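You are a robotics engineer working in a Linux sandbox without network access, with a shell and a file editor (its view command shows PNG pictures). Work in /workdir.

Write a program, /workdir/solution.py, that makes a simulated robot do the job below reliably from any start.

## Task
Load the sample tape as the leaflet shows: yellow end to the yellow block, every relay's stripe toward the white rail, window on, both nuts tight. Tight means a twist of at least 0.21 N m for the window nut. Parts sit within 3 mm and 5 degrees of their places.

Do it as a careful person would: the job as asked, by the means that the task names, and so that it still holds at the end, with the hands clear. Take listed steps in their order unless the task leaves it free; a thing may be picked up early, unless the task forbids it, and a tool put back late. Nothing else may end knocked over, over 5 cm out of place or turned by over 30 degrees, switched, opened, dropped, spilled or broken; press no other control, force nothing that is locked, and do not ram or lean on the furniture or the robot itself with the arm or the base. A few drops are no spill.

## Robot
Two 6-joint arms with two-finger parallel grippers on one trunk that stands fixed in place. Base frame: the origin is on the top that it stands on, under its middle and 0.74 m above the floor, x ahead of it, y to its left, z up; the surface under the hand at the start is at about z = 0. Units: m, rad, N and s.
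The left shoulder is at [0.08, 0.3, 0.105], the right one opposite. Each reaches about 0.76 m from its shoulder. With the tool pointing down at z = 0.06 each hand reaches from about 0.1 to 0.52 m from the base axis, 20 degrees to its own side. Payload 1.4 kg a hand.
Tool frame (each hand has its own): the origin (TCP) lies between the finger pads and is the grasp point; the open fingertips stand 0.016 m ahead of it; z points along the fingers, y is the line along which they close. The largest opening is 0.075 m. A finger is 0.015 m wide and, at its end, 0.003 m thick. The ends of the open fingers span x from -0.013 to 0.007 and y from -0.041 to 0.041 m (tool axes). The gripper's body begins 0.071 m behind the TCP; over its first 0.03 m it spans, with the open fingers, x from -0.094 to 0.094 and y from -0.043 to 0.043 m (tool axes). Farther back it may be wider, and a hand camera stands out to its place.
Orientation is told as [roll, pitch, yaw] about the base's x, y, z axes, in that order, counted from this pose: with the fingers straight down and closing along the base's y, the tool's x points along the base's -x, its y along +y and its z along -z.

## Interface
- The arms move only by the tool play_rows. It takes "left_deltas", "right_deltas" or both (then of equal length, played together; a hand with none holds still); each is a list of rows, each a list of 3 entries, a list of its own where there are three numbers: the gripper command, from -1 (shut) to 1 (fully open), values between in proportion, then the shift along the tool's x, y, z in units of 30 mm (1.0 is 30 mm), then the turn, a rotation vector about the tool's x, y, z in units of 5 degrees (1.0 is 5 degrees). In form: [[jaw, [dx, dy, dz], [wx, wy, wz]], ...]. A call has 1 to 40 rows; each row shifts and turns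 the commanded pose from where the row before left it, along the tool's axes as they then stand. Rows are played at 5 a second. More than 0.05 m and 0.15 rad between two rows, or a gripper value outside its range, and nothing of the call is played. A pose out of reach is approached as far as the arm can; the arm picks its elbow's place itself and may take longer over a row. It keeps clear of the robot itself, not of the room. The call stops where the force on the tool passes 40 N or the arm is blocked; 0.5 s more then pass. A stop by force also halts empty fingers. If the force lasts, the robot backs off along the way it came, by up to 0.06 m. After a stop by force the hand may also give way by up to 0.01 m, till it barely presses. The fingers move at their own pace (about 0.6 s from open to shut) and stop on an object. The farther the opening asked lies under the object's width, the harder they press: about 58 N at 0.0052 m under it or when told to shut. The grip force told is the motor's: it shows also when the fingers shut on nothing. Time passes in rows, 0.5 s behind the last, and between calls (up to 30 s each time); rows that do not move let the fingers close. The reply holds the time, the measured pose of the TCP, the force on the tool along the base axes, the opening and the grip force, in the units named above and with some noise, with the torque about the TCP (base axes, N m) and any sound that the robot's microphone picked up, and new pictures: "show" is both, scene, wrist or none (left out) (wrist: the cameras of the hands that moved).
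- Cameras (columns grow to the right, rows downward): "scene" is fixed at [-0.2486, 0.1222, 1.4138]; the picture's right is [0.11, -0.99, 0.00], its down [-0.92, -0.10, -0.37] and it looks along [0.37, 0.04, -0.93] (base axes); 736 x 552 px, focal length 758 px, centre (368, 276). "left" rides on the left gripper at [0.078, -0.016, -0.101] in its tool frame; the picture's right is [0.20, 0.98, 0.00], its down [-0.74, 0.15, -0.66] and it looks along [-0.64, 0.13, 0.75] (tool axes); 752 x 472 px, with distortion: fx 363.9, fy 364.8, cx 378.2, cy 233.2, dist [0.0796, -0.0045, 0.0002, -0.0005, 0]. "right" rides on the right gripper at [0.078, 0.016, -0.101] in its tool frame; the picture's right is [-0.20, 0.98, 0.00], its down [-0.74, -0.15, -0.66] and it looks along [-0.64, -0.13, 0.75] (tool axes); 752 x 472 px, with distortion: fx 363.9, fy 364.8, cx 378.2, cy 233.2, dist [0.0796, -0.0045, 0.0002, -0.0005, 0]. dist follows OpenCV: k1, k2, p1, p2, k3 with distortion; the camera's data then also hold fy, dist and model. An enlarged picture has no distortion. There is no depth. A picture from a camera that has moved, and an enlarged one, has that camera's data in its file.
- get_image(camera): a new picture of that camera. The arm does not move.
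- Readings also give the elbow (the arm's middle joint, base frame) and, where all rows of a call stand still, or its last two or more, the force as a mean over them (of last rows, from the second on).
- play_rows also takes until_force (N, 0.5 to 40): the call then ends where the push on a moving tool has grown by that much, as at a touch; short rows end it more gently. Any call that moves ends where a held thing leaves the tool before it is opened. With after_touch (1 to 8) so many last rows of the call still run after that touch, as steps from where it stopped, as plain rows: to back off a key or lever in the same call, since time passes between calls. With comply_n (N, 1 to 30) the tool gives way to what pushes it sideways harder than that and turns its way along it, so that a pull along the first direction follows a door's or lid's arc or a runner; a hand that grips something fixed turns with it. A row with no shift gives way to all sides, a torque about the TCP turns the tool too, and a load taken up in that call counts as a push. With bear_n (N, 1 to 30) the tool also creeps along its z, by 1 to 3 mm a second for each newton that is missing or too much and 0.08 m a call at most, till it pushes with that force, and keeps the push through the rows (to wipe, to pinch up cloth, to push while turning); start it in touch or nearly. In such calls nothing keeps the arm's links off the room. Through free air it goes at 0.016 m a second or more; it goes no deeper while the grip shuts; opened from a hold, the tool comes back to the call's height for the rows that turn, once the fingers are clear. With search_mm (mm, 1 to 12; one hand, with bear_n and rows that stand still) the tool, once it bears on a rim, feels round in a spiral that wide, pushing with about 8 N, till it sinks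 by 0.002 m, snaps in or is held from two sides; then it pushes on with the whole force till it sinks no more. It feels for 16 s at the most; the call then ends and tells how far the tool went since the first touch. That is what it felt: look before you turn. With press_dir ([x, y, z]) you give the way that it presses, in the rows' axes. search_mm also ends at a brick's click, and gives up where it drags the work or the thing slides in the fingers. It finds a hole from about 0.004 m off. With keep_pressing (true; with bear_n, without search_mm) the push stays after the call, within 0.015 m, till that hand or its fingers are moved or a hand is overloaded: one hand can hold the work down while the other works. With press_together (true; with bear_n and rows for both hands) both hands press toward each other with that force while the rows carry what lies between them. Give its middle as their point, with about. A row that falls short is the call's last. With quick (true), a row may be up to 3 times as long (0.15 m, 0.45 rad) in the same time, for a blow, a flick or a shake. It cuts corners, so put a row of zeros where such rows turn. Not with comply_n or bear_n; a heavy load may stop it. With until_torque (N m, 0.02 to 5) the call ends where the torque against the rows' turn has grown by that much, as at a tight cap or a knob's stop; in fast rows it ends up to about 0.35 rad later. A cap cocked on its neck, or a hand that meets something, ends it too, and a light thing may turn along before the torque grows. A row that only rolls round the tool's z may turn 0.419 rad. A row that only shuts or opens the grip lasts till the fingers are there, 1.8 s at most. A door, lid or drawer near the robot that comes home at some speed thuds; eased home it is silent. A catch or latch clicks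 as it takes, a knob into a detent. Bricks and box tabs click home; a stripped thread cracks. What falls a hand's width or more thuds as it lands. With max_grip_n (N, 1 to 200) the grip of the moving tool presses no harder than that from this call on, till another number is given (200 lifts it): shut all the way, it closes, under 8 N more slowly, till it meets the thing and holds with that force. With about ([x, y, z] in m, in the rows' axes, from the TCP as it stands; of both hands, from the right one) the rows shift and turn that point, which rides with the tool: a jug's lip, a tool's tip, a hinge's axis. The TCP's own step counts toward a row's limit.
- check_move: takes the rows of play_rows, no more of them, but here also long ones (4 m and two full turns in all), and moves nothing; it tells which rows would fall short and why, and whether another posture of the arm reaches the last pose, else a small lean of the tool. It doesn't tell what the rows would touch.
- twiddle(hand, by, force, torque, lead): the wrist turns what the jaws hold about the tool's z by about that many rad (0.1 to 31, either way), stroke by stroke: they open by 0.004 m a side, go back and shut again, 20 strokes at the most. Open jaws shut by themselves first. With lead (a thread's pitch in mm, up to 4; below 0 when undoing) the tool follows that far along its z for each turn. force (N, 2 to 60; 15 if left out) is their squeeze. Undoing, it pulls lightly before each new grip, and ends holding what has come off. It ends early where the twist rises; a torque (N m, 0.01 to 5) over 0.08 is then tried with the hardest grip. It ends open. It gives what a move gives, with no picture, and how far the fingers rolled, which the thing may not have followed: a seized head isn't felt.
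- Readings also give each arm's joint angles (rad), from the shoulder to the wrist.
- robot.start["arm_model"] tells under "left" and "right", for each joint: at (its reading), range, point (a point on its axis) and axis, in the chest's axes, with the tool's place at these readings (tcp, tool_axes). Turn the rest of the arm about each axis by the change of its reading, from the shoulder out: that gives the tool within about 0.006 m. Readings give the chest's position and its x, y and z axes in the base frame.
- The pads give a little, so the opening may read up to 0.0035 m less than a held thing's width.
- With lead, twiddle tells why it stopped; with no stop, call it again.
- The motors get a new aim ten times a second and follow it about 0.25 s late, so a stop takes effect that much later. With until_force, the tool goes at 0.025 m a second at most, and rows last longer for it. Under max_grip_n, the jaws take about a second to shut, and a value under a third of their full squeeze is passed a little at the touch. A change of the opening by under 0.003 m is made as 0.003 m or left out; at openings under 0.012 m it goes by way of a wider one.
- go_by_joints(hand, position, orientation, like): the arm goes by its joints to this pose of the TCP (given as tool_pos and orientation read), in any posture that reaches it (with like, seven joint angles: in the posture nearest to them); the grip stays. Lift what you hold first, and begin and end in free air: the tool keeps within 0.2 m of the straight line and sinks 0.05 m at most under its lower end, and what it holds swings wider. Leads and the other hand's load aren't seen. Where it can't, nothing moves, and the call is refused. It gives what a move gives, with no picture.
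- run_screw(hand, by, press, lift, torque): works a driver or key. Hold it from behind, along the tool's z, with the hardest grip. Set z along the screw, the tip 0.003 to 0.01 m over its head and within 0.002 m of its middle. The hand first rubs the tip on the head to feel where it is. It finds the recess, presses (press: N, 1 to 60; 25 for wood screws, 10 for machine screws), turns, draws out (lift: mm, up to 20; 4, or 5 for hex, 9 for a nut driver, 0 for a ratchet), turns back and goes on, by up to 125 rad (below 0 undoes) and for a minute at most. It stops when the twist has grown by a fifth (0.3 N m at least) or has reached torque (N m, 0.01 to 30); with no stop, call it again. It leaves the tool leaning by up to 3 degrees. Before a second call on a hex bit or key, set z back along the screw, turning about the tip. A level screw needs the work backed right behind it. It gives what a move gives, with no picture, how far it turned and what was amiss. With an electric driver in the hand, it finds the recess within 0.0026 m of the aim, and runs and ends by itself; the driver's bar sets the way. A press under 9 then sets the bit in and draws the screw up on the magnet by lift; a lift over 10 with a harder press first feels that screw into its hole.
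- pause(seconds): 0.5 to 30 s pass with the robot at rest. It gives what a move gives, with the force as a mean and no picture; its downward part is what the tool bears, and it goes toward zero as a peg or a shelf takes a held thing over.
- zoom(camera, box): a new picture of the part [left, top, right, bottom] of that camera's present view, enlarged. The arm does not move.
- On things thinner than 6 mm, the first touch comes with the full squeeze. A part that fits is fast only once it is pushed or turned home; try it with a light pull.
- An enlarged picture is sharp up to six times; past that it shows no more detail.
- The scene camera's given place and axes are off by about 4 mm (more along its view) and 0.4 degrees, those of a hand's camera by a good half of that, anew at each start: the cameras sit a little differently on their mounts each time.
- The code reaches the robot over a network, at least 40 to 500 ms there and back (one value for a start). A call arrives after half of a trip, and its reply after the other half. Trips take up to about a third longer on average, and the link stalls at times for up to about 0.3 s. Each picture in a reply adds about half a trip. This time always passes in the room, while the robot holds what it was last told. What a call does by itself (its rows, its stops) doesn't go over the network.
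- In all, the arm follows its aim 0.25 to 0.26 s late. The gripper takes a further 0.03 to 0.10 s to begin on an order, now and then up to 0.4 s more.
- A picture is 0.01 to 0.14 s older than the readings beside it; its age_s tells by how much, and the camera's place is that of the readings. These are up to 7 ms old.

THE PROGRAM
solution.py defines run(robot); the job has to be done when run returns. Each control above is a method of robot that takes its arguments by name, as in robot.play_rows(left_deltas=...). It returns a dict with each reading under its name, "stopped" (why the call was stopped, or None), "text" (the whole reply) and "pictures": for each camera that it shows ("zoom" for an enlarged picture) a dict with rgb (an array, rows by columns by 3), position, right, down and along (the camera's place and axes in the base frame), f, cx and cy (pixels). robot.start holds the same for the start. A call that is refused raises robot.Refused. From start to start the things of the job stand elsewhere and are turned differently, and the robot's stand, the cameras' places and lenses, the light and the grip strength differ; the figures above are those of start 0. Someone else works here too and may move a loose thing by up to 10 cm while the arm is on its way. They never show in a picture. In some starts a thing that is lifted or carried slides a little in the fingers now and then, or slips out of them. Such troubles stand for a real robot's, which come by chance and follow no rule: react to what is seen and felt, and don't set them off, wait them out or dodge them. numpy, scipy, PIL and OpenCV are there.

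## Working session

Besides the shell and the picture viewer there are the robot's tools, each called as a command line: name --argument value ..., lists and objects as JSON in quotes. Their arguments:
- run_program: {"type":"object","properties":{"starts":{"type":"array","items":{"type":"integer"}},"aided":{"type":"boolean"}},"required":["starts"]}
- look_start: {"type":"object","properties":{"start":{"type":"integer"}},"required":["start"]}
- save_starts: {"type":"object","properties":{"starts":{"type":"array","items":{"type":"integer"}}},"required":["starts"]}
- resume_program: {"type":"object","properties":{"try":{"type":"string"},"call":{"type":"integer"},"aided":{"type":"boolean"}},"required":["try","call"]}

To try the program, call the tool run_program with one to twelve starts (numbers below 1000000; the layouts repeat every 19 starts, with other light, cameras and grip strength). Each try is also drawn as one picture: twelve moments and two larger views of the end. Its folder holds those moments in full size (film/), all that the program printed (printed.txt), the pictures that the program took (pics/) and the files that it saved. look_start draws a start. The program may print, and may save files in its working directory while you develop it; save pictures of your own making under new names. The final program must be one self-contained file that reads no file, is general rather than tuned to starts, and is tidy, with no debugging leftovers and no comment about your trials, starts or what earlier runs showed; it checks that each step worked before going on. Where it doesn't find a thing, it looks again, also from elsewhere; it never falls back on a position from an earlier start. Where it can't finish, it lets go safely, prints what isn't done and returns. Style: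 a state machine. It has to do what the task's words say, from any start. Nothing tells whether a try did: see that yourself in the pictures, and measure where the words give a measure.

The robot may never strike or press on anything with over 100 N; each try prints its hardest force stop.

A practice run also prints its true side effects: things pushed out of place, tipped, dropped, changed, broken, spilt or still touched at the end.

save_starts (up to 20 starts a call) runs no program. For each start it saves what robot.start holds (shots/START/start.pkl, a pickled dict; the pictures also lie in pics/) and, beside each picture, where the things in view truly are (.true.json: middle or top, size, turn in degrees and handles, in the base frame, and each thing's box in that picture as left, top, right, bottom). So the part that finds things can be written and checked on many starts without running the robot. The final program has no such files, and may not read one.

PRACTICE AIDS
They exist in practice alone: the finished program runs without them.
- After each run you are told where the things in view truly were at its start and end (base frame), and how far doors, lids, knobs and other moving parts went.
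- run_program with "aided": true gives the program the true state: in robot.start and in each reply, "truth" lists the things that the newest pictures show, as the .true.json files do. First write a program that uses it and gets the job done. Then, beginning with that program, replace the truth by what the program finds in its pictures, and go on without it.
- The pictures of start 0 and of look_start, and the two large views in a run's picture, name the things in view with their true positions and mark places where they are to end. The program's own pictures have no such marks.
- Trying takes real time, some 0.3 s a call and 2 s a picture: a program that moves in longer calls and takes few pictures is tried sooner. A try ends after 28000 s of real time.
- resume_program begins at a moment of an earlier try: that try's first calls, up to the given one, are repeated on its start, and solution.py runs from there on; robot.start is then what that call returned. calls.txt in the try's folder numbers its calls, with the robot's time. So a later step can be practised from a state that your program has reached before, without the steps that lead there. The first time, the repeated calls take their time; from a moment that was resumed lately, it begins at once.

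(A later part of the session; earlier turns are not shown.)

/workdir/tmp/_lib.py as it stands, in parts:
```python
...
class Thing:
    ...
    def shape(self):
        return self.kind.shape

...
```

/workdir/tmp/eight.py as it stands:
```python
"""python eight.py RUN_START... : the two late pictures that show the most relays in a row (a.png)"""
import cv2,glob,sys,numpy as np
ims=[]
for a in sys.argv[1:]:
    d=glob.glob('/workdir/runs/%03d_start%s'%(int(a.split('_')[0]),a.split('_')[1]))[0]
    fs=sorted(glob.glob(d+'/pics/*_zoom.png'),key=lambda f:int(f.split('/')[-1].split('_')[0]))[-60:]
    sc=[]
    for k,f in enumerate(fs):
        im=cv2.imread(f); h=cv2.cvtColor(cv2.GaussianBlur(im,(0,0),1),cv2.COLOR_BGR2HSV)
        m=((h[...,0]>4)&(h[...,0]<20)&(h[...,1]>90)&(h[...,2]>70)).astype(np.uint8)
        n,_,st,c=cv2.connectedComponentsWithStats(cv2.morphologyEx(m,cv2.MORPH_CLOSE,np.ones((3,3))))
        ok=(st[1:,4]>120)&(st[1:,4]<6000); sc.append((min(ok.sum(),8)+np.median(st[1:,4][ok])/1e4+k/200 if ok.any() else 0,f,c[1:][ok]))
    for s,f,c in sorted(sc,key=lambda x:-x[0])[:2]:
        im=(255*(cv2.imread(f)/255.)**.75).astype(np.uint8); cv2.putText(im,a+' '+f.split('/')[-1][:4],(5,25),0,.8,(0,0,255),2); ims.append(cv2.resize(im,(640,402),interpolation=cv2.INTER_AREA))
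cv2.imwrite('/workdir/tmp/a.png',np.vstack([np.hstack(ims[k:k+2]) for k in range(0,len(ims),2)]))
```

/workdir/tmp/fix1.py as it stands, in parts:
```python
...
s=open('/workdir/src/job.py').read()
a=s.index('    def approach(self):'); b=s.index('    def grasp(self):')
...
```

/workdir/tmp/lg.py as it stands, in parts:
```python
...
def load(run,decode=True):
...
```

View /workdir/tmp/b.png

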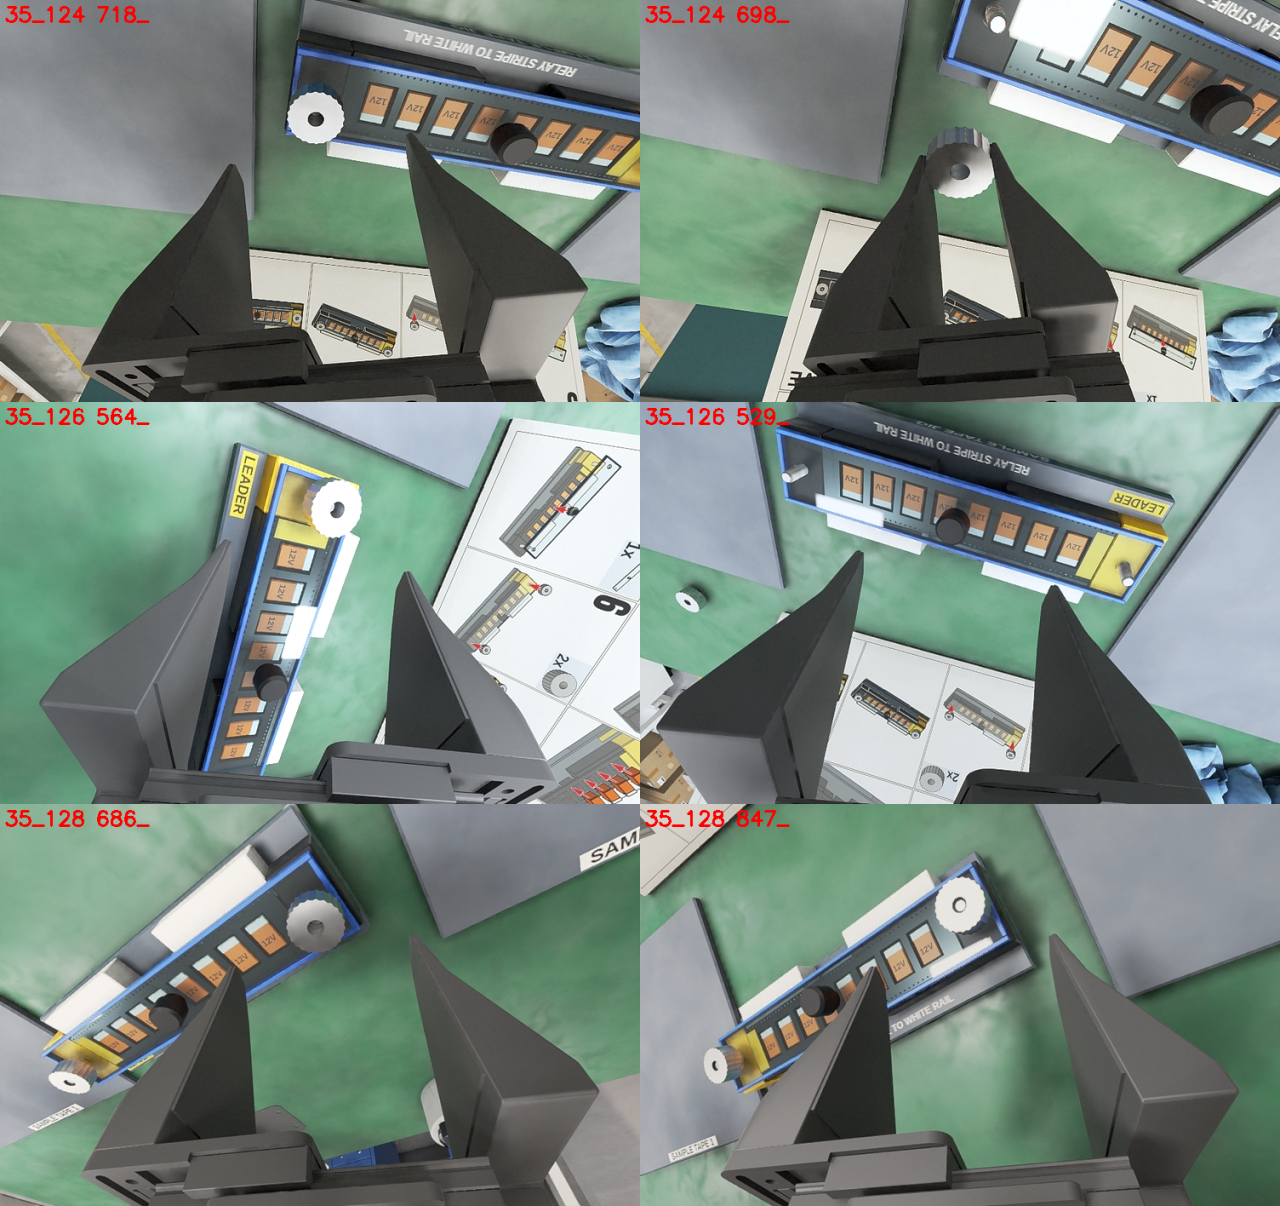

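View /workdir/tmp/a.png

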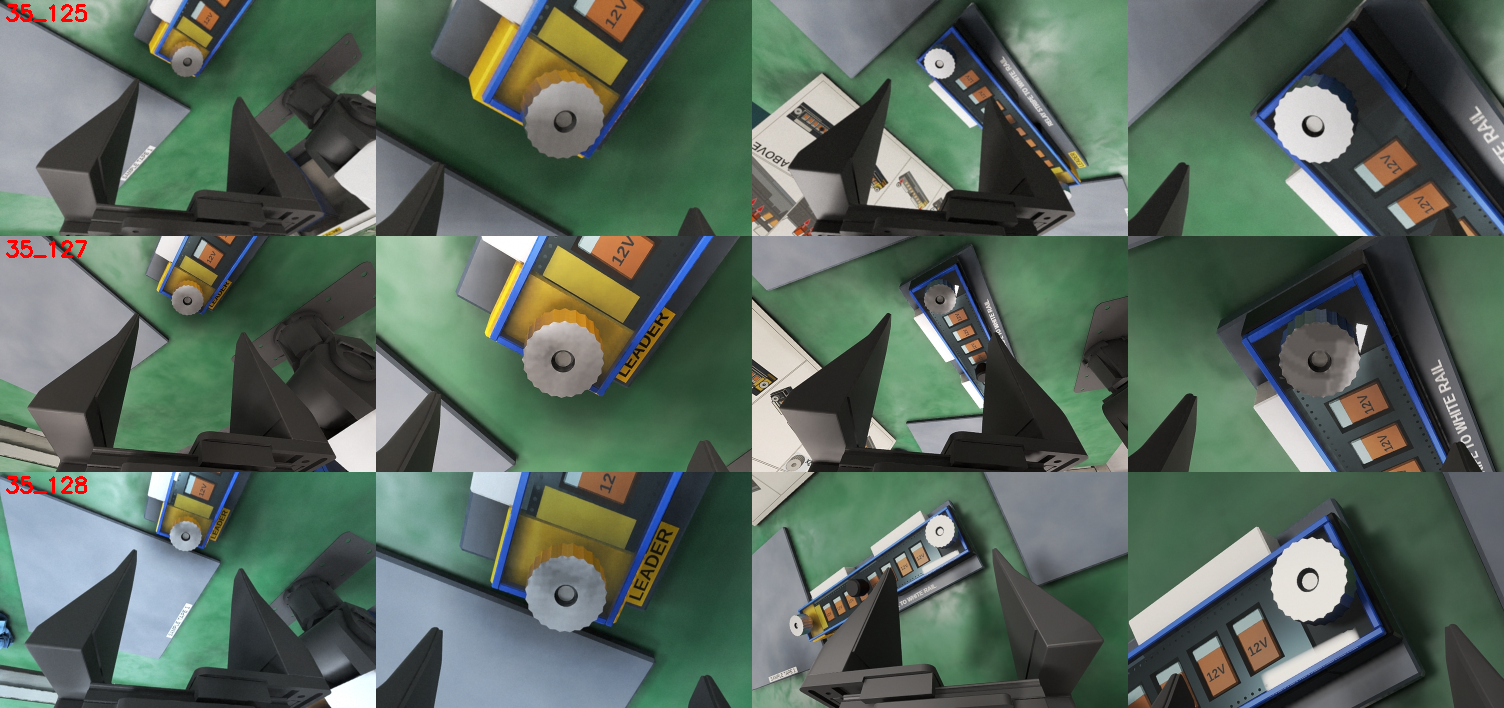

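run_program --starts '[129,130,131,132,133,134]' --aided false

```text
start 129: the program ran to its end; ended at 1356 s after 759 calls; force stops 0; side effects: none; picture: runs/036_start129/film.png
truly, at the start (base frame, m): tape jig middle [0.273, 0.023, 0.029], turned -88.0 degrees; carrier strip middle [0.239, 0.399, 0.019], turned 146.0 degrees; relay middle [0.378, -0.122, 0.008], turned 81.0 degrees; relay middle [0.416, -0.332, 0.017], turned 112.0 degrees; relay middle [0.492, -0.336, 0.009], turned -53.0 degrees; relay middle [0.285, -0.379, 0.017], turned -6.0 degrees; relay middle [0.38, 0.134, 0.009], turned 87.0 degrees; relay middle [0.355, -0.247, 0.017], turned -96.0 degrees; relay middle [0.355, -0.313, 0.017], turned -168.0 degrees; relay middle [0.146, -0.438, 0.009], turned -85.0 degrees; jig window middle [0.415, 0.424, 0.021], turned 100.0 degrees; window nut middle [0.325, -0.444, 0.009], turned -175.0 degrees; window nut middle [0.223, -0.314, 0.017], turned 17.0 degrees; relay kit board middle [0.345, -0.28, 0.004], turned -90.0 degrees; window kit board middle [0.347, 0.362, 0.004], turned -88.0 degrees; anti-static t-shirt middle [0.602, 0.473, 0.044], its own corners (two of the hem, then the upper outer ends) [[0.508, 0.464, 0.004], [0.613, 0.492, 0.002], [0.521, 0.343, 0.012], [0.532, 0.532, 0.001]], the middle of its top edge [0.712, 0.44, 0.005], 12% lying open
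truly, at the end (base frame, m): tape jig middle [0.272, 0.023, 0.029], turned -88.0 degrees; carrier strip middle [0.272, 0.023, 0.027], turned -88.0 degrees; relay middle [0.27, 0.082, 0.027], turned -88.0 degrees; relay middle [0.273, 0.01, 0.027], turned -89.0 degrees; relay middle [0.275, -0.037, 0.027], turned -88.0 degrees; relay middle [0.274, -0.014, 0.027], turned -88.0 degrees; relay middle [0.27, 0.106, 0.027], turned -88.0 degrees; relay middle [0.271, 0.059, 0.027], turned -88.0 degrees; relay middle [0.272, 0.034, 0.027], turned -87.0 degrees; relay middle [0.275, -0.061, 0.027], turned -88.0 degrees; jig window middle [0.272, 0.022, 0.05], turned 92.0 degrees; window nut middle [0.277, -0.099, 0.051], turned -126.0 degrees; window nut middle [0.268, 0.145, 0.051], turned 59.0 degrees; window kit board middle [0.347, 0.362, 0.004], turned -88.0 degrees; relay kit board middle [0.345, -0.28, 0.004], turned -90.0 degrees; anti-static t-shirt middle [0.602, 0.473, 0.044], its own corners (two of the hem, then the upper outer ends) [[0.508, 0.464, 0.004], [0.613, 0.492, 0.002], [0.521, 0.343, 0.012], [0.532, 0.532, 0.001]], the middle of its top edge [0.712, 0.44, 0.005], 12% lying open
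truly, parts that move: heat sealer arm turns from 0 (shut) to 22 (open) degrees: -0 at the start, -0 to -0 on the way, -0 at the end
The tape is loaded, the window is on and both nuts are tight.

start 130: the program ran to its end; ended at 1533 s after 1042 calls; force stops 0; side effects: none; picture: runs/036_start130/film.png
truly, at the start (base frame, m): tape jig middle [0.276, 0.081, 0.029], turned -91.0 degrees; carrier strip middle [0.26, 0.42, 0.019], turned -97.0 degrees; relay middle [0.244, -0.071, 0.008], turned -68.0 degrees; relay middle [0.243, -0.232, 0.017], turned -38.0 degrees; relay middle [0.285, -0.329, 0.017], turned -6.0 degrees; relay middle [0.432, -0.11, 0.017], turned -136.0 degrees; relay middle [0.355, -0.197, 0.017], turned -96.0 degrees; relay middle [0.355, -0.263, 0.017], turned -168.0 degrees; relay middle [0.346, -0.357, 0.017], turned -5.0 degrees; jig window middle [0.386, 0.284, 0.021], turned -93.0 degrees; window nut middle [0.523, -0.201, 0.009], turned 5.0 degrees; window nut middle [0.165, -0.184, 0.009], turned 117.0 degrees; relay kit board middle [0.345, -0.23, 0.004], turned -90.0 degrees; window kit board middle [0.343, 0.402, 0.004], turned -92.0 degrees; leaflet middle [0.601, 0.081, 0.133], turned -91.0 degrees; anti-static t-shirt middle [0.602, 0.523, 0.044], its own corners (two of the hem, then the upper outer ends) [[0.508, 0.514, 0.004], [0.613, 0.542, 0.002], [0.521, 0.393, 0.012], [0.532, 0.582, 0.001]], the middle of its top edge [0.712, 0.49, 0.005], 12% lying open
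truly, at the end (base frame, m): tape jig middle [0.276, 0.081, 0.029], turned -91.0 degrees; carrier strip middle [0.276, 0.081, 0.027], turned -90.0 degrees; relay middle [0.276, 0.164, 0.027], turned -91.0 degrees; relay middle [0.276, 0.093, 0.027], turned -90.0 degrees; relay middle [0.275, -0.003, 0.027], turned -90.0 degrees; relay middle [0.276, 0.045, 0.027], turned -89.0 degrees; relay middle [0.276, 0.141, 0.027], turned -90.0 degrees; relay middle [0.276, 0.117, 0.027], turned -91.0 degrees; relay middle [0.275, 0.069, 0.027], turned -90.0 degrees; relay middle [0.275, 0.02, 0.027], turned -90.0 degrees; jig window middle [0.276, 0.081, 0.05], turned -90.0 degrees; window nut middle [0.275, -0.041, 0.051], turned -8.0 degrees; window nut middle [0.277, 0.203, 0.051], turned 131.0 degrees; window kit board middle [0.343, 0.402, 0.004], turned -92.0 degrees; relay kit board middle [0.345, -0.23, 0.004], turned -90.0 degrees; anti-static t-shirt middle [0.602, 0.523, 0.044], its own corners (two of the hem, then the upper outer ends) [[0.508, 0.514, 0.004], [0.613, 0.542, 0.002], [0.521, 0.393, 0.012], [0.532, 0.582, 0.001]], the middle of its top edge [0.712, 0.49, 0.005], 12% lying open
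Trying again after this: the strip does not sit in its place
Trying again after this: the strip does not sit in its place
Trying again after this: the strip does not sit in its place
Trying again after this: the strip does not sit in its place
The tape is loaded, the window is on and both nuts are tight.

start 131: the program ran to its end; ended at 1215 s after 776 calls; force stops 0; side effects: none; picture: runs/036_start131/film.png
truly, at the start (base frame, m): tape jig middle [0.253, 0.171, 0.029], turned -97.0 degrees; carrier strip middle [0.189, 0.491, 0.019], turned 123.0 degrees; relay middle [0.409, -0.034, 0.017], turned -160.0 degrees; relay middle [0.248, -0.185, 0.017], turned -123.0 degrees; relay middle [0.19, -0.165, 0.009], turned 103.0 degrees; relay middle [0.292, -0.234, 0.017], turned -7.0 degrees; relay middle [0.432, 0.105, 0.009], turned -121.0 degrees; relay middle [0.363, -0.102, 0.017], turned -97.0 degrees; relay middle [0.363, -0.168, 0.017], turned -169.0 degrees; relay middle [0.075, -0.075, 0.009], turned 82.0 degrees; jig window middle [0.357, 0.593, 0.021], turned -62.0 degrees; window nut middle [0.552, -0.112, 0.009], turned 145.0 degrees; window nut middle [0.229, -0.282, 0.013], turned -45.0 degrees; relay kit board middle [0.353, -0.135, 0.004], turned -91.0 degrees; leaflet middle [0.611, 0.195, 0.133], turned -89.0 degrees; window kit board middle [0.312, 0.516, 0.004], turned -86.0 degrees
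truly, at the end (base frame, m): tape jig middle [0.253, 0.171, 0.029], turned -97.0 degrees; carrier strip middle [0.253, 0.171, 0.027], turned -97.0 degrees; relay middle [0.26, 0.231, 0.027], turned -97.0 degrees; relay middle [0.245, 0.111, 0.027], turned -97.0 degrees; relay middle [0.251, 0.158, 0.027], turned -99.0 degrees; relay middle [0.241, 0.087, 0.027], turned -98.0 degrees; relay middle [0.263, 0.253, 0.027], turned -97.0 degrees; relay middle [0.257, 0.206, 0.027], turned -98.0 degrees; relay middle [0.248, 0.135, 0.027], turned -97.0 degrees; relay middle [0.254, 0.182, 0.027], turned -97.0 degrees; jig window middle [0.253, 0.171, 0.05], turned -97.0 degrees; window nut middle [0.269, 0.292, 0.051], turned -84.0 degrees; window nut middle [0.237, 0.05, 0.051], turned 72.0 degrees; window kit board middle [0.312, 0.516, 0.004], turned -86.0 degrees; relay kit board middle [0.353, -0.135, 0.004], turned -91.0 degrees; leaflet middle [0.611, 0.195, 0.133], turned -89.0 degrees
The tape is loaded, the window is on and both nuts are tight.

start 132: the program ran to its end; ended at 1287 s after 850 calls; force stops 0; side effects: none; picture: runs/036_start132/film.png
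truly, at the start (base frame, m): tape jig middle [0.314, 0.226, 0.029], turned -97.0 degrees; carrier strip middle [0.191, 0.486, 0.019], turned 27.0 degrees; relay middle [0.423, 0.174, 0.009], turned 171.0 degrees; relay middle [0.22, -0.057, 0.017], turned 43.0 degrees; relay middle [0.314, -0.239, 0.008], turned -58.0 degrees; relay middle [0.285, -0.179, 0.017], turned -6.0 degrees; relay middle [0.215, 0.168, 0.009], turned 56.0 degrees; relay middle [0.355, -0.047, 0.017], turned -96.0 degrees; relay middle [0.355, -0.113, 0.017], turned -168.0 degrees; relay middle [0.553, -0.147, 0.009], turned -64.0 degrees; jig window middle [0.291, 0.621, 0.021], turned 173.0 degrees; window nut middle [0.428, -0.18, 0.017], turned 75.0 degrees; window nut middle [0.517, -0.101, 0.009], turned -3.0 degrees; leaflet middle [0.601, 0.21, 0.133], turned -93.0 degrees; relay kit board middle [0.345, -0.08, 0.004], turned -90.0 degrees; window kit board middle [0.311, 0.546, 0.004], turned -97.0 degrees
truly, at the end (base frame, m): tape jig middle [0.314, 0.226, 0.029], turned -97.0 degrees; carrier strip middle [0.314, 0.226, 0.027], turned -97.0 degrees; relay middle [0.322, 0.285, 0.027], turned -97.0 degrees; relay middle [0.316, 0.238, 0.027], turned -97.0 degrees; relay middle [0.304, 0.143, 0.027], turned -100.0 degrees; relay middle [0.31, 0.189, 0.027], turned -97.0 degrees; relay middle [0.326, 0.309, 0.027], turned -99.0 degrees; relay middle [0.319, 0.261, 0.027], turned -97.0 degrees; relay middle [0.313, 0.213, 0.027], turned -97.0 degrees; relay middle [0.307, 0.167, 0.027], turned -97.0 degrees; jig window middle [0.315, 0.225, 0.05], turned 83.0 degrees; window nut middle [0.299, 0.105, 0.051], turned 112.0 degrees; window nut middle [0.33, 0.347, 0.051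], turned 97.0 degrees; window kit board middle [0.311, 0.546, 0.004], turned -97.0 degrees; leaflet middle [0.601, 0.21, 0.133], turned -93.0 degrees; relay kit board middle [0.345, -0.08, 0.004], turned -90.0 degrees
The tape is loaded, the window is on and both nuts are tight.

start 133: the program ran to its end; ended at 1255 s after 748 calls; force stops 0; side effects: none; picture: runs/036_start133/film.png
truly, at the start (base frame, m): tape jig middle [0.289, 0.244, 0.029], turned -88.0 degrees; carrier strip middle [0.194, 0.507, 0.017], turned -171.0 degrees; relay middle [0.452, 0.246, 0.009], turned 6.0 degrees; relay middle [0.462, 0.1, 0.009], turned 103.0 degrees; relay middle [0.409, -0.258, 0.009], turned -9.0 degrees; relay middle [0.297, -0.176, 0.017], turned -4.0 degrees; relay middle [0.224, 0.07, 0.014], turned -2.0 degrees; relay middle [0.363, -0.042, 0.017], turned -94.0 degrees; relay middle [0.365, -0.108, 0.017], turned -166.0 degrees; relay middle [0.471, -0.015, 0.017], turned 173.0 degrees; jig window middle [0.261, 0.612, 0.021], turned 7.0 degrees; window nut middle [0.464, 0.193, 0.009], turned 117.0 degrees; window nut middle [0.291, -0.296, 0.009], turned -154.0 degrees; leaflet middle [0.607, 0.222, 0.133], turned -91.0 degrees; relay kit board middle [0.354, -0.075, 0.004], turned -88.0 degrees; window kit board middle [0.351, 0.543, 0.004], turned -88.0 degrees
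truly, at the end (base frame, m): tape jig middle [0.289, 0.244, 0.029], turned -88.0 degrees; carrier strip middle [0.289, 0.244, 0.027], turned -88.0 degrees; relay middle [0.287, 0.329, 0.027], turned -89.0 degrees; relay middle [0.289, 0.28, 0.027], turned -89.0 degrees; relay middle [0.292, 0.16, 0.027], turned -88.0 degrees; relay middle [0.292, 0.185, 0.027], turned -89.0 degrees; relay middle [0.287, 0.304, 0.027], turned -88.0 degrees; relay middle [0.29, 0.257, 0.027], turned -87.0 degrees; relay middle [0.291, 0.209, 0.027], turned -88.0 degrees; relay middle [0.289, 0.232, 0.027], turned -88.0 degrees; jig window middle [0.29, 0.244, 0.05], turned -88.0 degrees; window nut middle [0.286, 0.366, 0.051], turned -163.0 degrees; window nut middle [0.293, 0.122, 0.051], turned -16.0 degrees; window kit board middle [0.351, 0.543, 0.004], turned -88.0 degrees; leaflet middle [0.607, 0.222, 0.133], turned -91.0 degrees; relay kit board middle [0.354, -0.075, 0.004], turned -88.0 degrees
The tape is loaded, the window is on and both nuts are tight.

start 134: the program ran to its end; ended at 1221 s after 788 calls; force stops 0; side effects: none; picture: runs/036_start134/film.png
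truly, at the start (base frame, m): tape jig middle [0.269, 0.095, 0.029], turned -90.0 degrees; carrier strip middle [0.236, 0.422, 0.019], turned -118.0 degrees; relay middle [0.365, -0.04, 0.009], turned 109.0 degrees; relay middle [0.532, -0.188, 0.009], turned -49.0 degrees; relay middle [0.379, -0.403, 0.009], turned -162.0 degrees; relay middle [0.285, -0.329, 0.017], turned -6.0 degrees; relay middle [0.396, 0.006, 0.009], turned 51.0 degrees; relay middle [0.355, -0.197, 0.017], turned -96.0 degrees; relay middle [0.355, -0.263, 0.017], turned -168.0 degrees; relay middle [0.275, -0.418, 0.009], turned -177.0 degrees; jig window middle [0.422, 0.352, 0.021], turned -90.0 degrees; window nut middle [0.226, -0.286, 0.017], turned -9.0 degrees; window nut middle [0.186, -0.197, 0.009], turned -71.0 degrees; relay kit board middle [0.345, -0.23, 0.004], turned -90.0 degrees; window kit board middle [0.351, 0.39, 0.004], turned -90.0 degrees; folded t-shirt middle [0.35, -0.334, -0.173], turned -89.0 degrees
truly, at the end (base frame, m): tape jig middle [0.269, 0.095, 0.029], turned -90.0 degrees; carrier strip middle [0.27, 0.094, 0.027], turned -90.0 degrees; relay middle [0.269, 0.034, 0.027], turned -90.0 degrees; relay middle [0.27, 0.058, 0.027], turned -91.0 degrees; relay middle [0.27, 0.009, 0.027], turned -90.0 degrees; jig window middle [0.27, 0.094, 0.05], turned -90.0 degrees; window nut middle [0.269, -0.027, 0.051], turned 67.0 degrees; window nut middle [0.27, 0.217, 0.051], turned 3.0 degrees; window kit board middle [0.351, 0.39, 0.004], turned -90.0 degrees; relay kit board middle [0.345, -0.23, 0.004], turned -90.0 degrees; anti-static t-shirt middle [0.602, 0.523, 0.044], its own corners (two of the hem, then the upper outer ends) [[0.508,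 0.514, 0.004], [0.613, 0.542, 0.002], [0.521, 0.393, 0.012], [0.532, 0.582, 0.001]], the middle of its top edge [0.712, 0.49, 0.005], 12% lying open
truly, parts that move: heat sealer arm turns from 0 (shut) to 22 (open) degrees: -0 at the start, -0 to -0 on the way, -0 at the end
The tape is loaded, the window is on and both nuts are tight.
```

```bash
cd /workdir && python3 tmp/eight.py 36_134 36_130; ls runs/036_start130/pics | wc -l; ls runs/036_start130/pics | head -5; ls runs/036_start130/film; head -5 runs/036_start130/calls.txt; cat runs/036_start130/printed.txt; cat tmp/resume.py | head -40
```

```text
502
000_left.json
000_left.png
000_right.json
000_right.png
000_scene.json
00_0s.png
01_45s.png
02_93s.png
03_144s.png
04_240s.png
05_334s.png
06_539s.png
07_748s.png
08_972s.png
09_1138s.png
10_1328s.png
11_1533s.png
1 0.8 s go_by_joints
2 4.6 s play_rows
3 5.4 s go_by_joints
4 11.4 s play_rows
5 11.4 s zoom
Trying again after this: the strip does not sit in its place
Trying again after this: the strip does not sit in its place
Trying again after this: the strip does not sit in its place
Trying again after this: the strip does not sit in its place
The tape is loaded, the window is on and both nuts are tight.
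"""python tmp/resume.py RUN_START CALL STATE [newstate] : appends the snapshot taken at that state to solution.py"""
from show import *
run=rundir(sys.argv[1])
for name,kw,r in load(run):
    if name=='note' and kw['what']=='snapshot' and kw['call']==int(sys.argv[2]) and kw['name']==sys.argv[3]:
        open('/workdir/solution.py','a').write('\nRESUME = (%r, %r)\n'%(sys.argv[-1],kw['text'])); print('ok',run); break
else: print('none')
```

View /workdir/runs/036_start130/film.png

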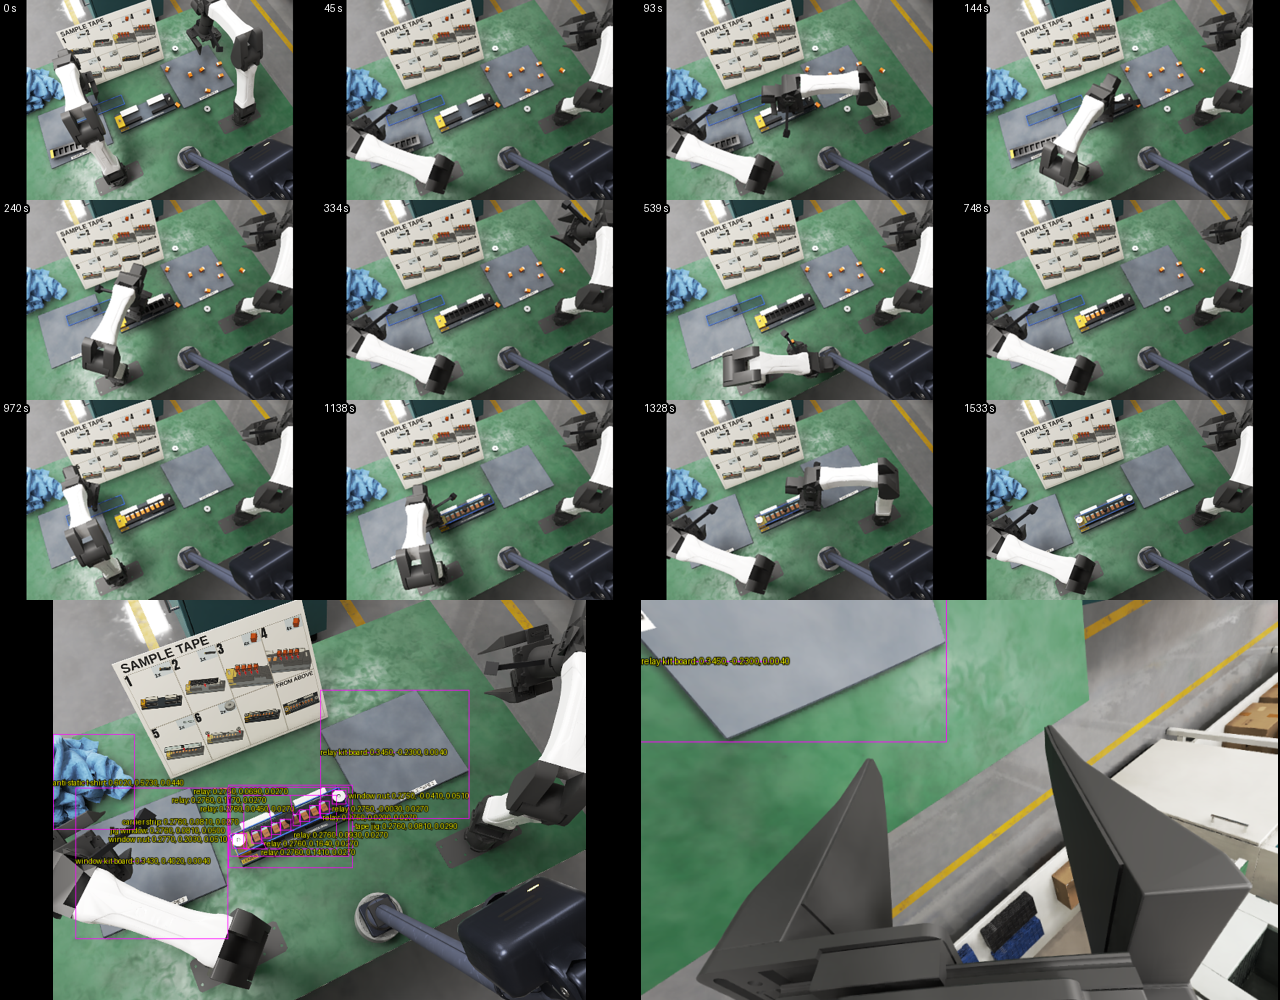

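View /workdir/tmp/a.png

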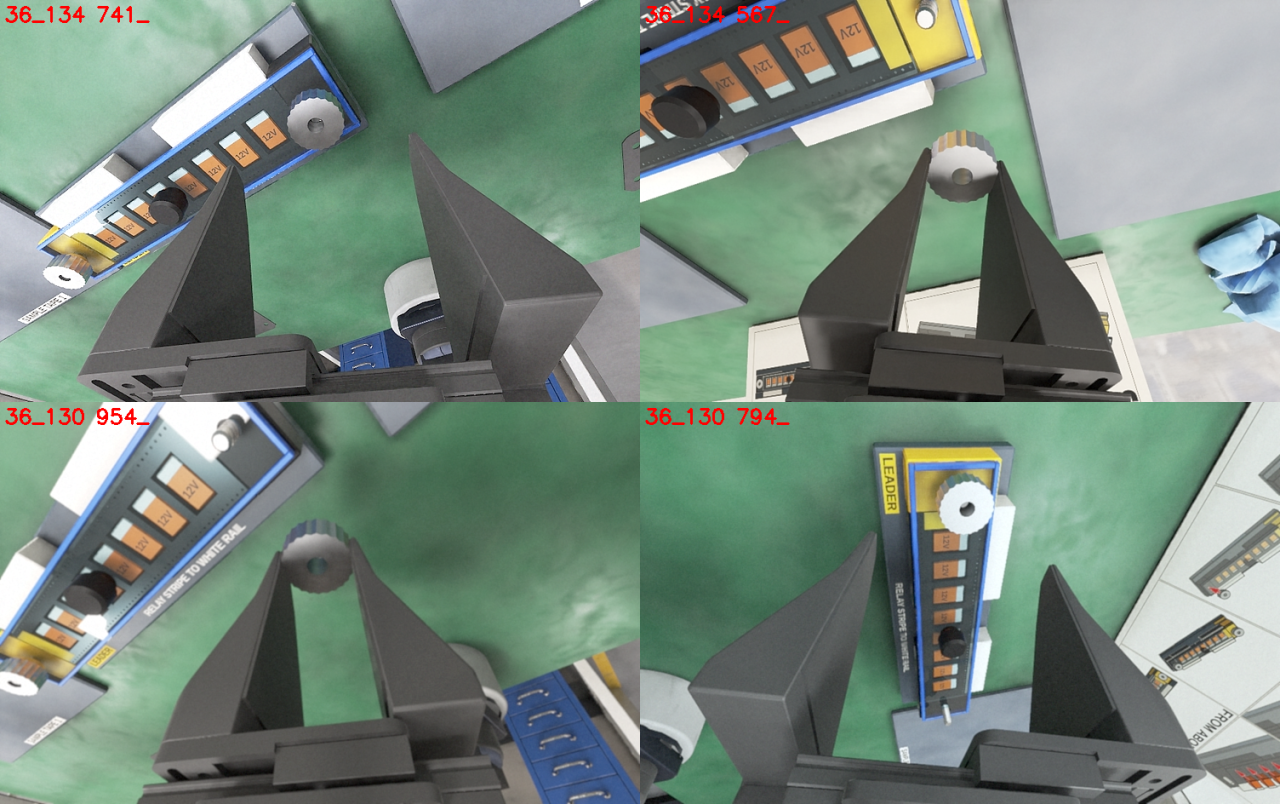

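```bash
cd /workdir && python3 - <<'E'
import glob
d='runs/036_start130'
fs=sorted(glob.glob(d+'/pics/*_zoom.png'),key=lambda f:int(f.split('/')[-1].split('_')[0]))
calls=[l.split() for l in open(d+'/calls.txt') if l.strip()]
z=0
out=[]
prev=0
for k,c in enumerate(calls):
    if c[-1]=='zoom':
        if 130<float(c[1])<420: out.append('%s:t%s:%s(+%d)'%(c[0],c[1],fs[z].split('/')[-1][:3],k-prev-1))
        z+=1; prev=k
print(len(fs),z); print(' '.join(out))
E
```

```text
248 248
67:t134.4:084(+2) 69:t143.9:087(+1) 71:t150.4:089(+1) 73:t157.0:092(+1) 75:t163.5:094(+1) 77:t166.7:097(+1) 79:t200.0:100(+1) 81:t202.5:102(+1) 88:t209.7:109(+6) 90:t214.6:112(+1) 91:t214.7:113(+0) 96:t219.3:118(+4) 103:t224.4:125(+6) 114:t234.6:137(+10) 115:t234.8:138(+0) 117:t236.8:140(+1) 118:t237.1:141(+0) 120:t240.1:144(+1) 121:t240.4:145(+0) 124:t242.7:148(+2) 126:t246.1:150(+1) 127:t246.5:151(+0) 129:t248.8:153(+1) 130:t249.1:154(+0) 132:t251.5:156(+1) 133:t251.8:157(+0) 137:t264.1:162(+3) 139:t267.6:165(+1) 140:t267.9:166(+0) 142:t271.6:168(+1) 143:t271.9:169(+0) 145:t273.5:171(+1) 146:t273.8:172(+0) 149:t276.9:175(+2) 151:t279.9:177(+1) 152:t280.2:178(+0) 154:t283.3:181(+1) 155:t283.6:182(+0) 157:t287.3:184(+1) 158:t287.7:185(+0) 162:t294.6:189(+3) 164:t296.3:191(+1) 166:t298.0:193(+1) 168:t299.8:196(+1) 170:t301.5:198(+1) 172:t303.2:200(+1) 174:t312.1:202(+1) 176:t313.8:204(+1) 178:t315.5:206(+1) 180:t317.2:209(+1) 182:t319.0:211(+1) 184:t320.7:213(+1) 187:t330.3:216(+2) 189:t332.0:218(+1) 191:t333.8:221(+1) 193:t335.5:223(+1) 195:t337.2:225(+1) 197:t339.0:227(+1) 199:t347.4:229(+1) 201:t349.1:231(+1) 203:t350.9:233(+1) 205:t352.6:236(+1) 207:t354.3:238(+1) 209:t356.0:240(+1) 212:t393.5:244(+2) 214:t400.9:246(+1) 221:t408.6:253(+6) 223:t410.1:255(+1) 224:t410.3:256(+0) 229:t414.7:262(+4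)
```

```bash
cd /workdir && python3 - <<'E'
import cv2,numpy as np
d='runs/036_start130/pics/%03d_zoom.png'
ks=[137,138,140,141,144,145,148,150,151,153,154,156,157,162,165,166]
ims=[]
for k in ks:
    im=cv2.resize(cv2.imread(d%k),(400,251),interpolation=cv2.INTER_AREA); cv2.putText(im,str(k),(5,22),0,.7,(0,0,255),2); ims.append(im)
cv2.imwrite('tmp/a.png',np.vstack([np.hstack(ims[k:k+4]) for k in range(0,16,4)]))
E
python3 - <<'E'
import json
for k in (137,138,140,141,144,145,148,150,151):
    print(k,json.load(open('/workdir/runs/036_start130/pics/%03d_zoom.json'%k)))
E
sed -n 96,125p runs/036_start130/calls.txt | tr '\n' ';'
```

```text
137 {'position': [0.1642, 0.1707, 0.2484], 'right': [0.695, 0.6925, 0.1937], 'down': [0.4584, -0.6342, 0.6226], 'along': [0.5539, -0.3439, -0.7582], 'f': 375.7, 'cx': 377.3, 'cy': 233.1, 'age_s': 0.04}
138 {'position': [0.1642, 0.1707, 0.2484], 'right': [0.6951, 0.6924, 0.1937], 'down': [0.4586, -0.6344, 0.6223], 'along': [0.5538, -0.3437, -0.7584], 'f': 428.3, 'cx': 413.7, 'cy': 265.6, 'age_s': 0.039}
140 {'position': [0.2352, 0.2332, 0.2515], 'right': [0.899, 0.4361, -0.04], 'down': [0.3563, -0.6751, 0.646], 'along': [0.2547, -0.5951, -0.7623], 'f': 375.7, 'cx': 377.3, 'cy': 233.1, 'age_s': 0.051}
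141 {'position': [0.2352, 0.2332, 0.2515], 'right': [0.8989, 0.4361, -0.0399], 'down': [0.3562, -0.675, 0.6462], 'along': [0.2549, -0.5952, -0.7621], 'f': 447.3, 'cx': 407.2, 'cy': 277.4, 'age_s': 0.04}
144 {'position': [0.3432, 0.2259, 0.2479], 'right': [0.8264, -0.5627, -0.0224], 'down': [-0.3978, -0.6115, 0.6839], 'along': [-0.3986, -0.5563, -0.7291], 'f': 375.7, 'cx': 377.3, 'cy': 233.1, 'age_s': 0.026}
145 {'position': [0.3433, 0.2259, 0.2479], 'right': [0.8265, -0.5625, -0.0221], 'down': [-0.3975, -0.6111, 0.6845], 'along': [-0.3986, -0.557, -0.7286], 'f': 446.1, 'cx': 338.5, 'cy': 276.6, 'age_s': 0.035}
148 {'position': [0.3413, 0.2772, 0.2199], 'right': [0.8296, -0.5454, 0.1193], 'down': [-0.3983, -0.4286, 0.811], 'along': [-0.3911, -0.7203, -0.5728], 'f': 457.6, 'cx': 336.8, 'cy': 283.8, 'age_s': 0.026}
150 {'position': [0.2104, 0.1228, 0.2584], 'right': [-0.0519, -0.9953, -0.0814], 'down': [-0.9979, 0.0484, 0.0441], 'along': [-0.04, 0.0835, -0.9957], 'f': 375.7, 'cx': 377.3, 'cy': 233.1, 'age_s': 0.034}
151 {'position': [0.2104, 0.1227, 0.2584], 'right': [-0.052, -0.9953, -0.0815], 'down': [-0.9978, 0.0485, 0.0442], 'along': [-0.04, 0.0836, -0.9957], 'f': 395.6, 'cx': 359.6, 'cy': 245.5, 'age_s': 0.03}
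96 219.3 s zoom;97 220.3 s play_rows;98 221.1 s play_rows;99 221.9 s play_rows;100 222.7 s play_rows;101 223.5 s play_rows;102 224.3 s play_rows;103 224.4 s zoom;104 225.5 s play_rows;105 226.3 s play_rows;106 227.1 s play_rows;107 227.9 s play_rows;108 228.7 s play_rows;109 229.4 s play_rows;110 230.2 s play_rows;111 231.2 s play_rows;112 232.6 s play_rows;113 234.5 s play_rows;114 234.6 s zoom;115 234.8 s zoom;116 236.7 s play_rows;117 236.8 s zoom;118 237.1 s zoom;119 240.0 s play_rows;120 240.1 s zoom;121 240.4 s zoom;122 241.3 s play_rows;123 242.6 s play_rows;124 242.7 s zoom;125 246.1 s play_rows;
```

View /workdir/tmp/a.png

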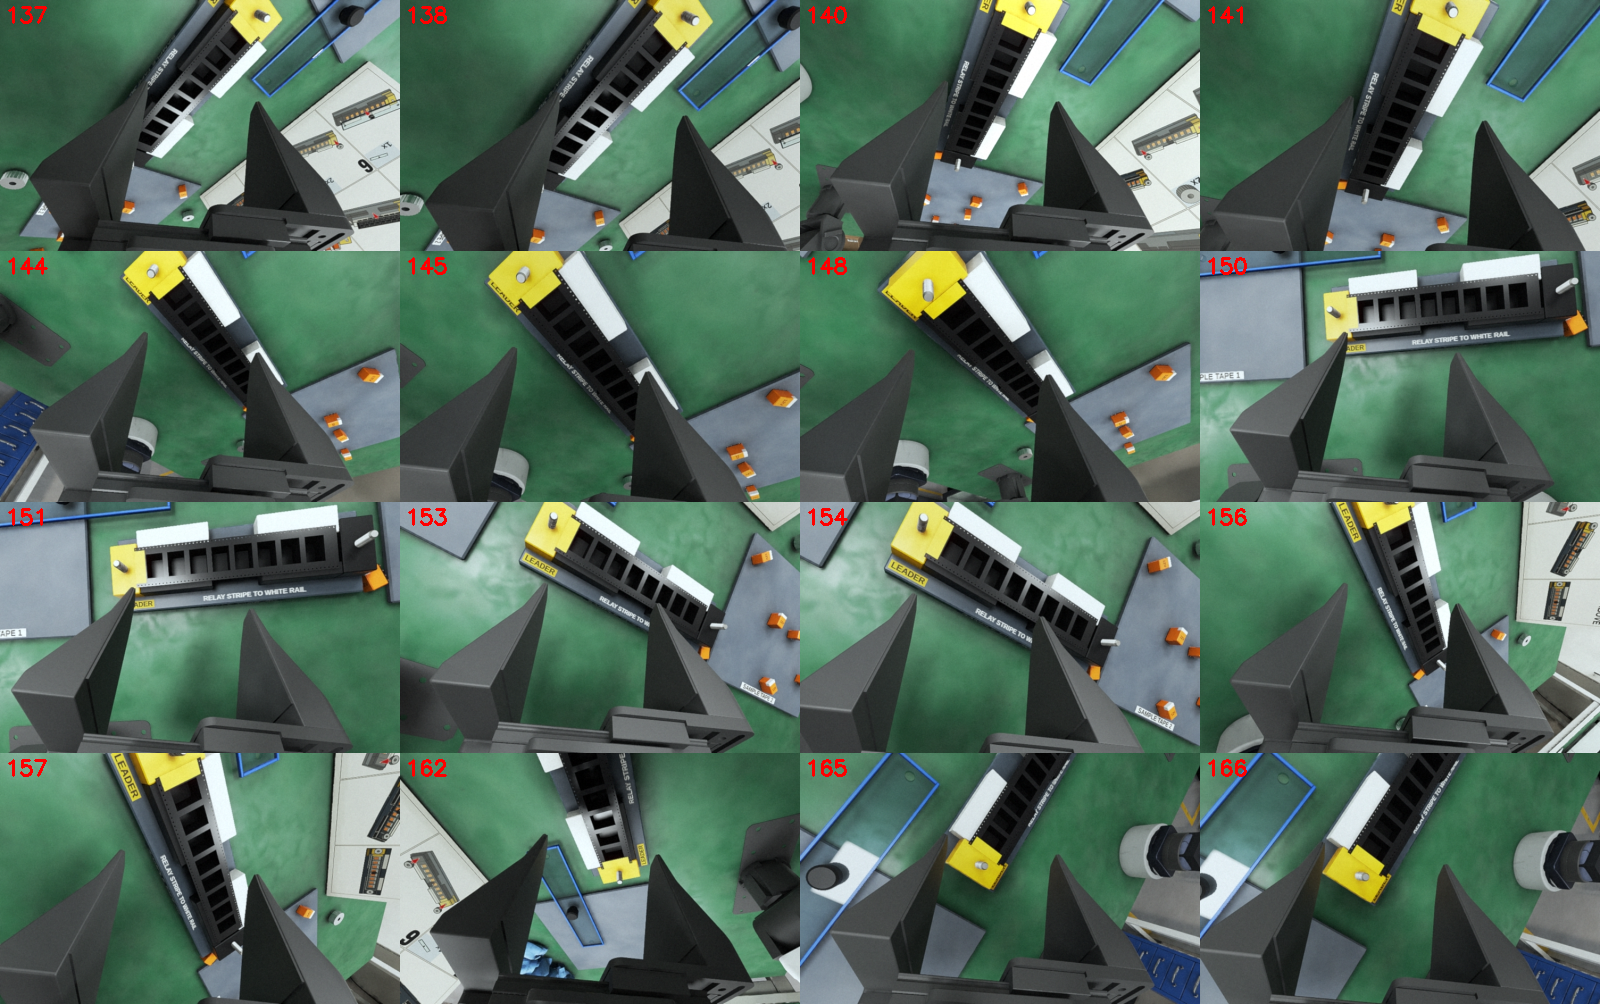

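```bash
cd /workdir && python3 - <<'E'
import cv2,numpy as np
d='runs/036_start130/pics/%03d_zoom.png'
def crop(k,x,y,w=190,h=130):
    im=cv2.imread(d%k); x=int(np.clip(x-w/2,0,im.shape[1]-w)); y=int(np.clip(y-h/2,0,im.shape[0]-h))
    c=cv2.resize(im[y:y+h,x:x+w],(570,390),interpolation=cv2.INTER_CUBIC); c=(255*(c/255.)**.7).astype(np.uint8); cv2.putText(c,str(k),(5,22),0,.7,(0,0,255),2); return c
a=[crop(151,250,130),crop(151,640,90),crop(154,260,70),crop(145,250,60),crop(148,250,80),crop(166,300,220)]
cv2.imwrite('tmp/a.png',np.vstack([np.hstack(a[:3]),np.hstack(a[3:])]))
E
cat build.sh final.sh; cat src/x2.py 2>/dev/null | head -30; ls src; grep -n "def check" -A32 src/job.py
```

```text
#!/bin/bash
cd /workdir/src; cat kin.py vis.py parts.py hand.py rec.py arm.py plan.py $(ls hunt.py 2>/dev/null) job.py devlog.py dev.py "$@" > ../solution.py; python -m pyflakes ../solution.py 2>/dev/null; python -c "import ast;ast.parse(open('../solution.py').read())"
#!/bin/bash
# the tidy build, without logging: ./final.sh [out]
cd /workdir/src; out=${1:-/workdir/solution.py}
{ cat kin.py vis.py parts.py hand.py rec.py arm.py plan.py hunt.py job.py | grep -v '^ *LOG('; printf '\n\ndef run(robot):\n    Job(robot).run(State.SURVEY)\n'; } > $out
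python -c "import ast;ast.parse(open('$out').read())"; awk 'length>120 {print NR": "$0}' $out; grep -n LOG $out; wc $out
arm.py
dev.py
devlog.py
exp1.py
exp2.py
exp3.py
exp4.py
exp5.py
exp6.py
exp_arm.py
hand.py
hunt.py
job.py
kin.py
parts.py
plan.py
rec.py
vis.py
x1.py
x2.py
x3.py
x4.py
x5.py
x6.py
x7.py
x8.py
x9.py
432:    def check(self):
433-        """Looks whether the thing sits as it should; if not, it counts as loose again."""
434-        seat, thing = self.seat, self.seat.thing
435-        self.thing, kind = thing, thing.kind
436-        for _ in range(3):
437-            self.view_thing()
438-            if not self.find_jig():
439-                return State.SEEK_JIG
440-            picture, others = self.close_up(), self.beside(thing)
441-            guesses = seat.poses()[0] @ shift(np.outer(np.arange(-12, 13, 4), MM * (EZ if kind is NUT else EX)))
442-            fit = best_fit(picture, kind, guesses, 2.5, others, slack=[3 * MM] * 3 + [DEG, DEG, 3 * DEG])
443-            right_way = kind is not STRIP or yellow_ends(picture, fit.pose, others)[0] > 0.3
444-            LOG("fit", kind=kind.tag, pose=fit.pose, score=fit.score, step="check", off=twist(inverse(seat.poses()[0]) @ fit.pose), right_way=right_way, others=[(o.kind.tag, o.pose) for o in others])
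445-            if fit.score > kind.belief and seat.holds(fit.pose) and right_way:
446-                if kind is NUT and not (seat.tight and seat.misfit(fit.pose)[1] < 0.005):
447-                    return State.TIGHTEN
448-                if seat.whole:
449-                    self.jig.kind = seat.whole
450-                    self.room.things.remove(thing)
451-                seat.done = True
452-                return State.CHOOSE
453-        seat.thing, seat.tight = None, False
454-        for other in self.seats:
455-            other.done &= other.base is not seat
456-        raise Trouble("%s does not sit in its place" % seat.name)
457-
458-    def stroke(self, arm):
459-        """The tool's poses for the longest clockwise turn that an arm can give the nut."""
460-        arm.jaw = NUT.widths[0] + FINGER_ROOM
461-        poses = self.seat.poses(-0.002)[0] @ spin(EZ, np.arange(90) * -8 * DEG) @ frame(TOOL_DOWN) @ shift(-TIP[2] * EZ)
462-        fine = (arm.strain(poses) < 0.5) & (arm.strain(LIFT @ poses) < 0.55) & (arm.spare(poses, self.thing) > 0.003)
463-        return poses[max(np.split(np.arange(len(poses)), np.flatnonzero(~fine)), key=len)[1:]]
464-
```

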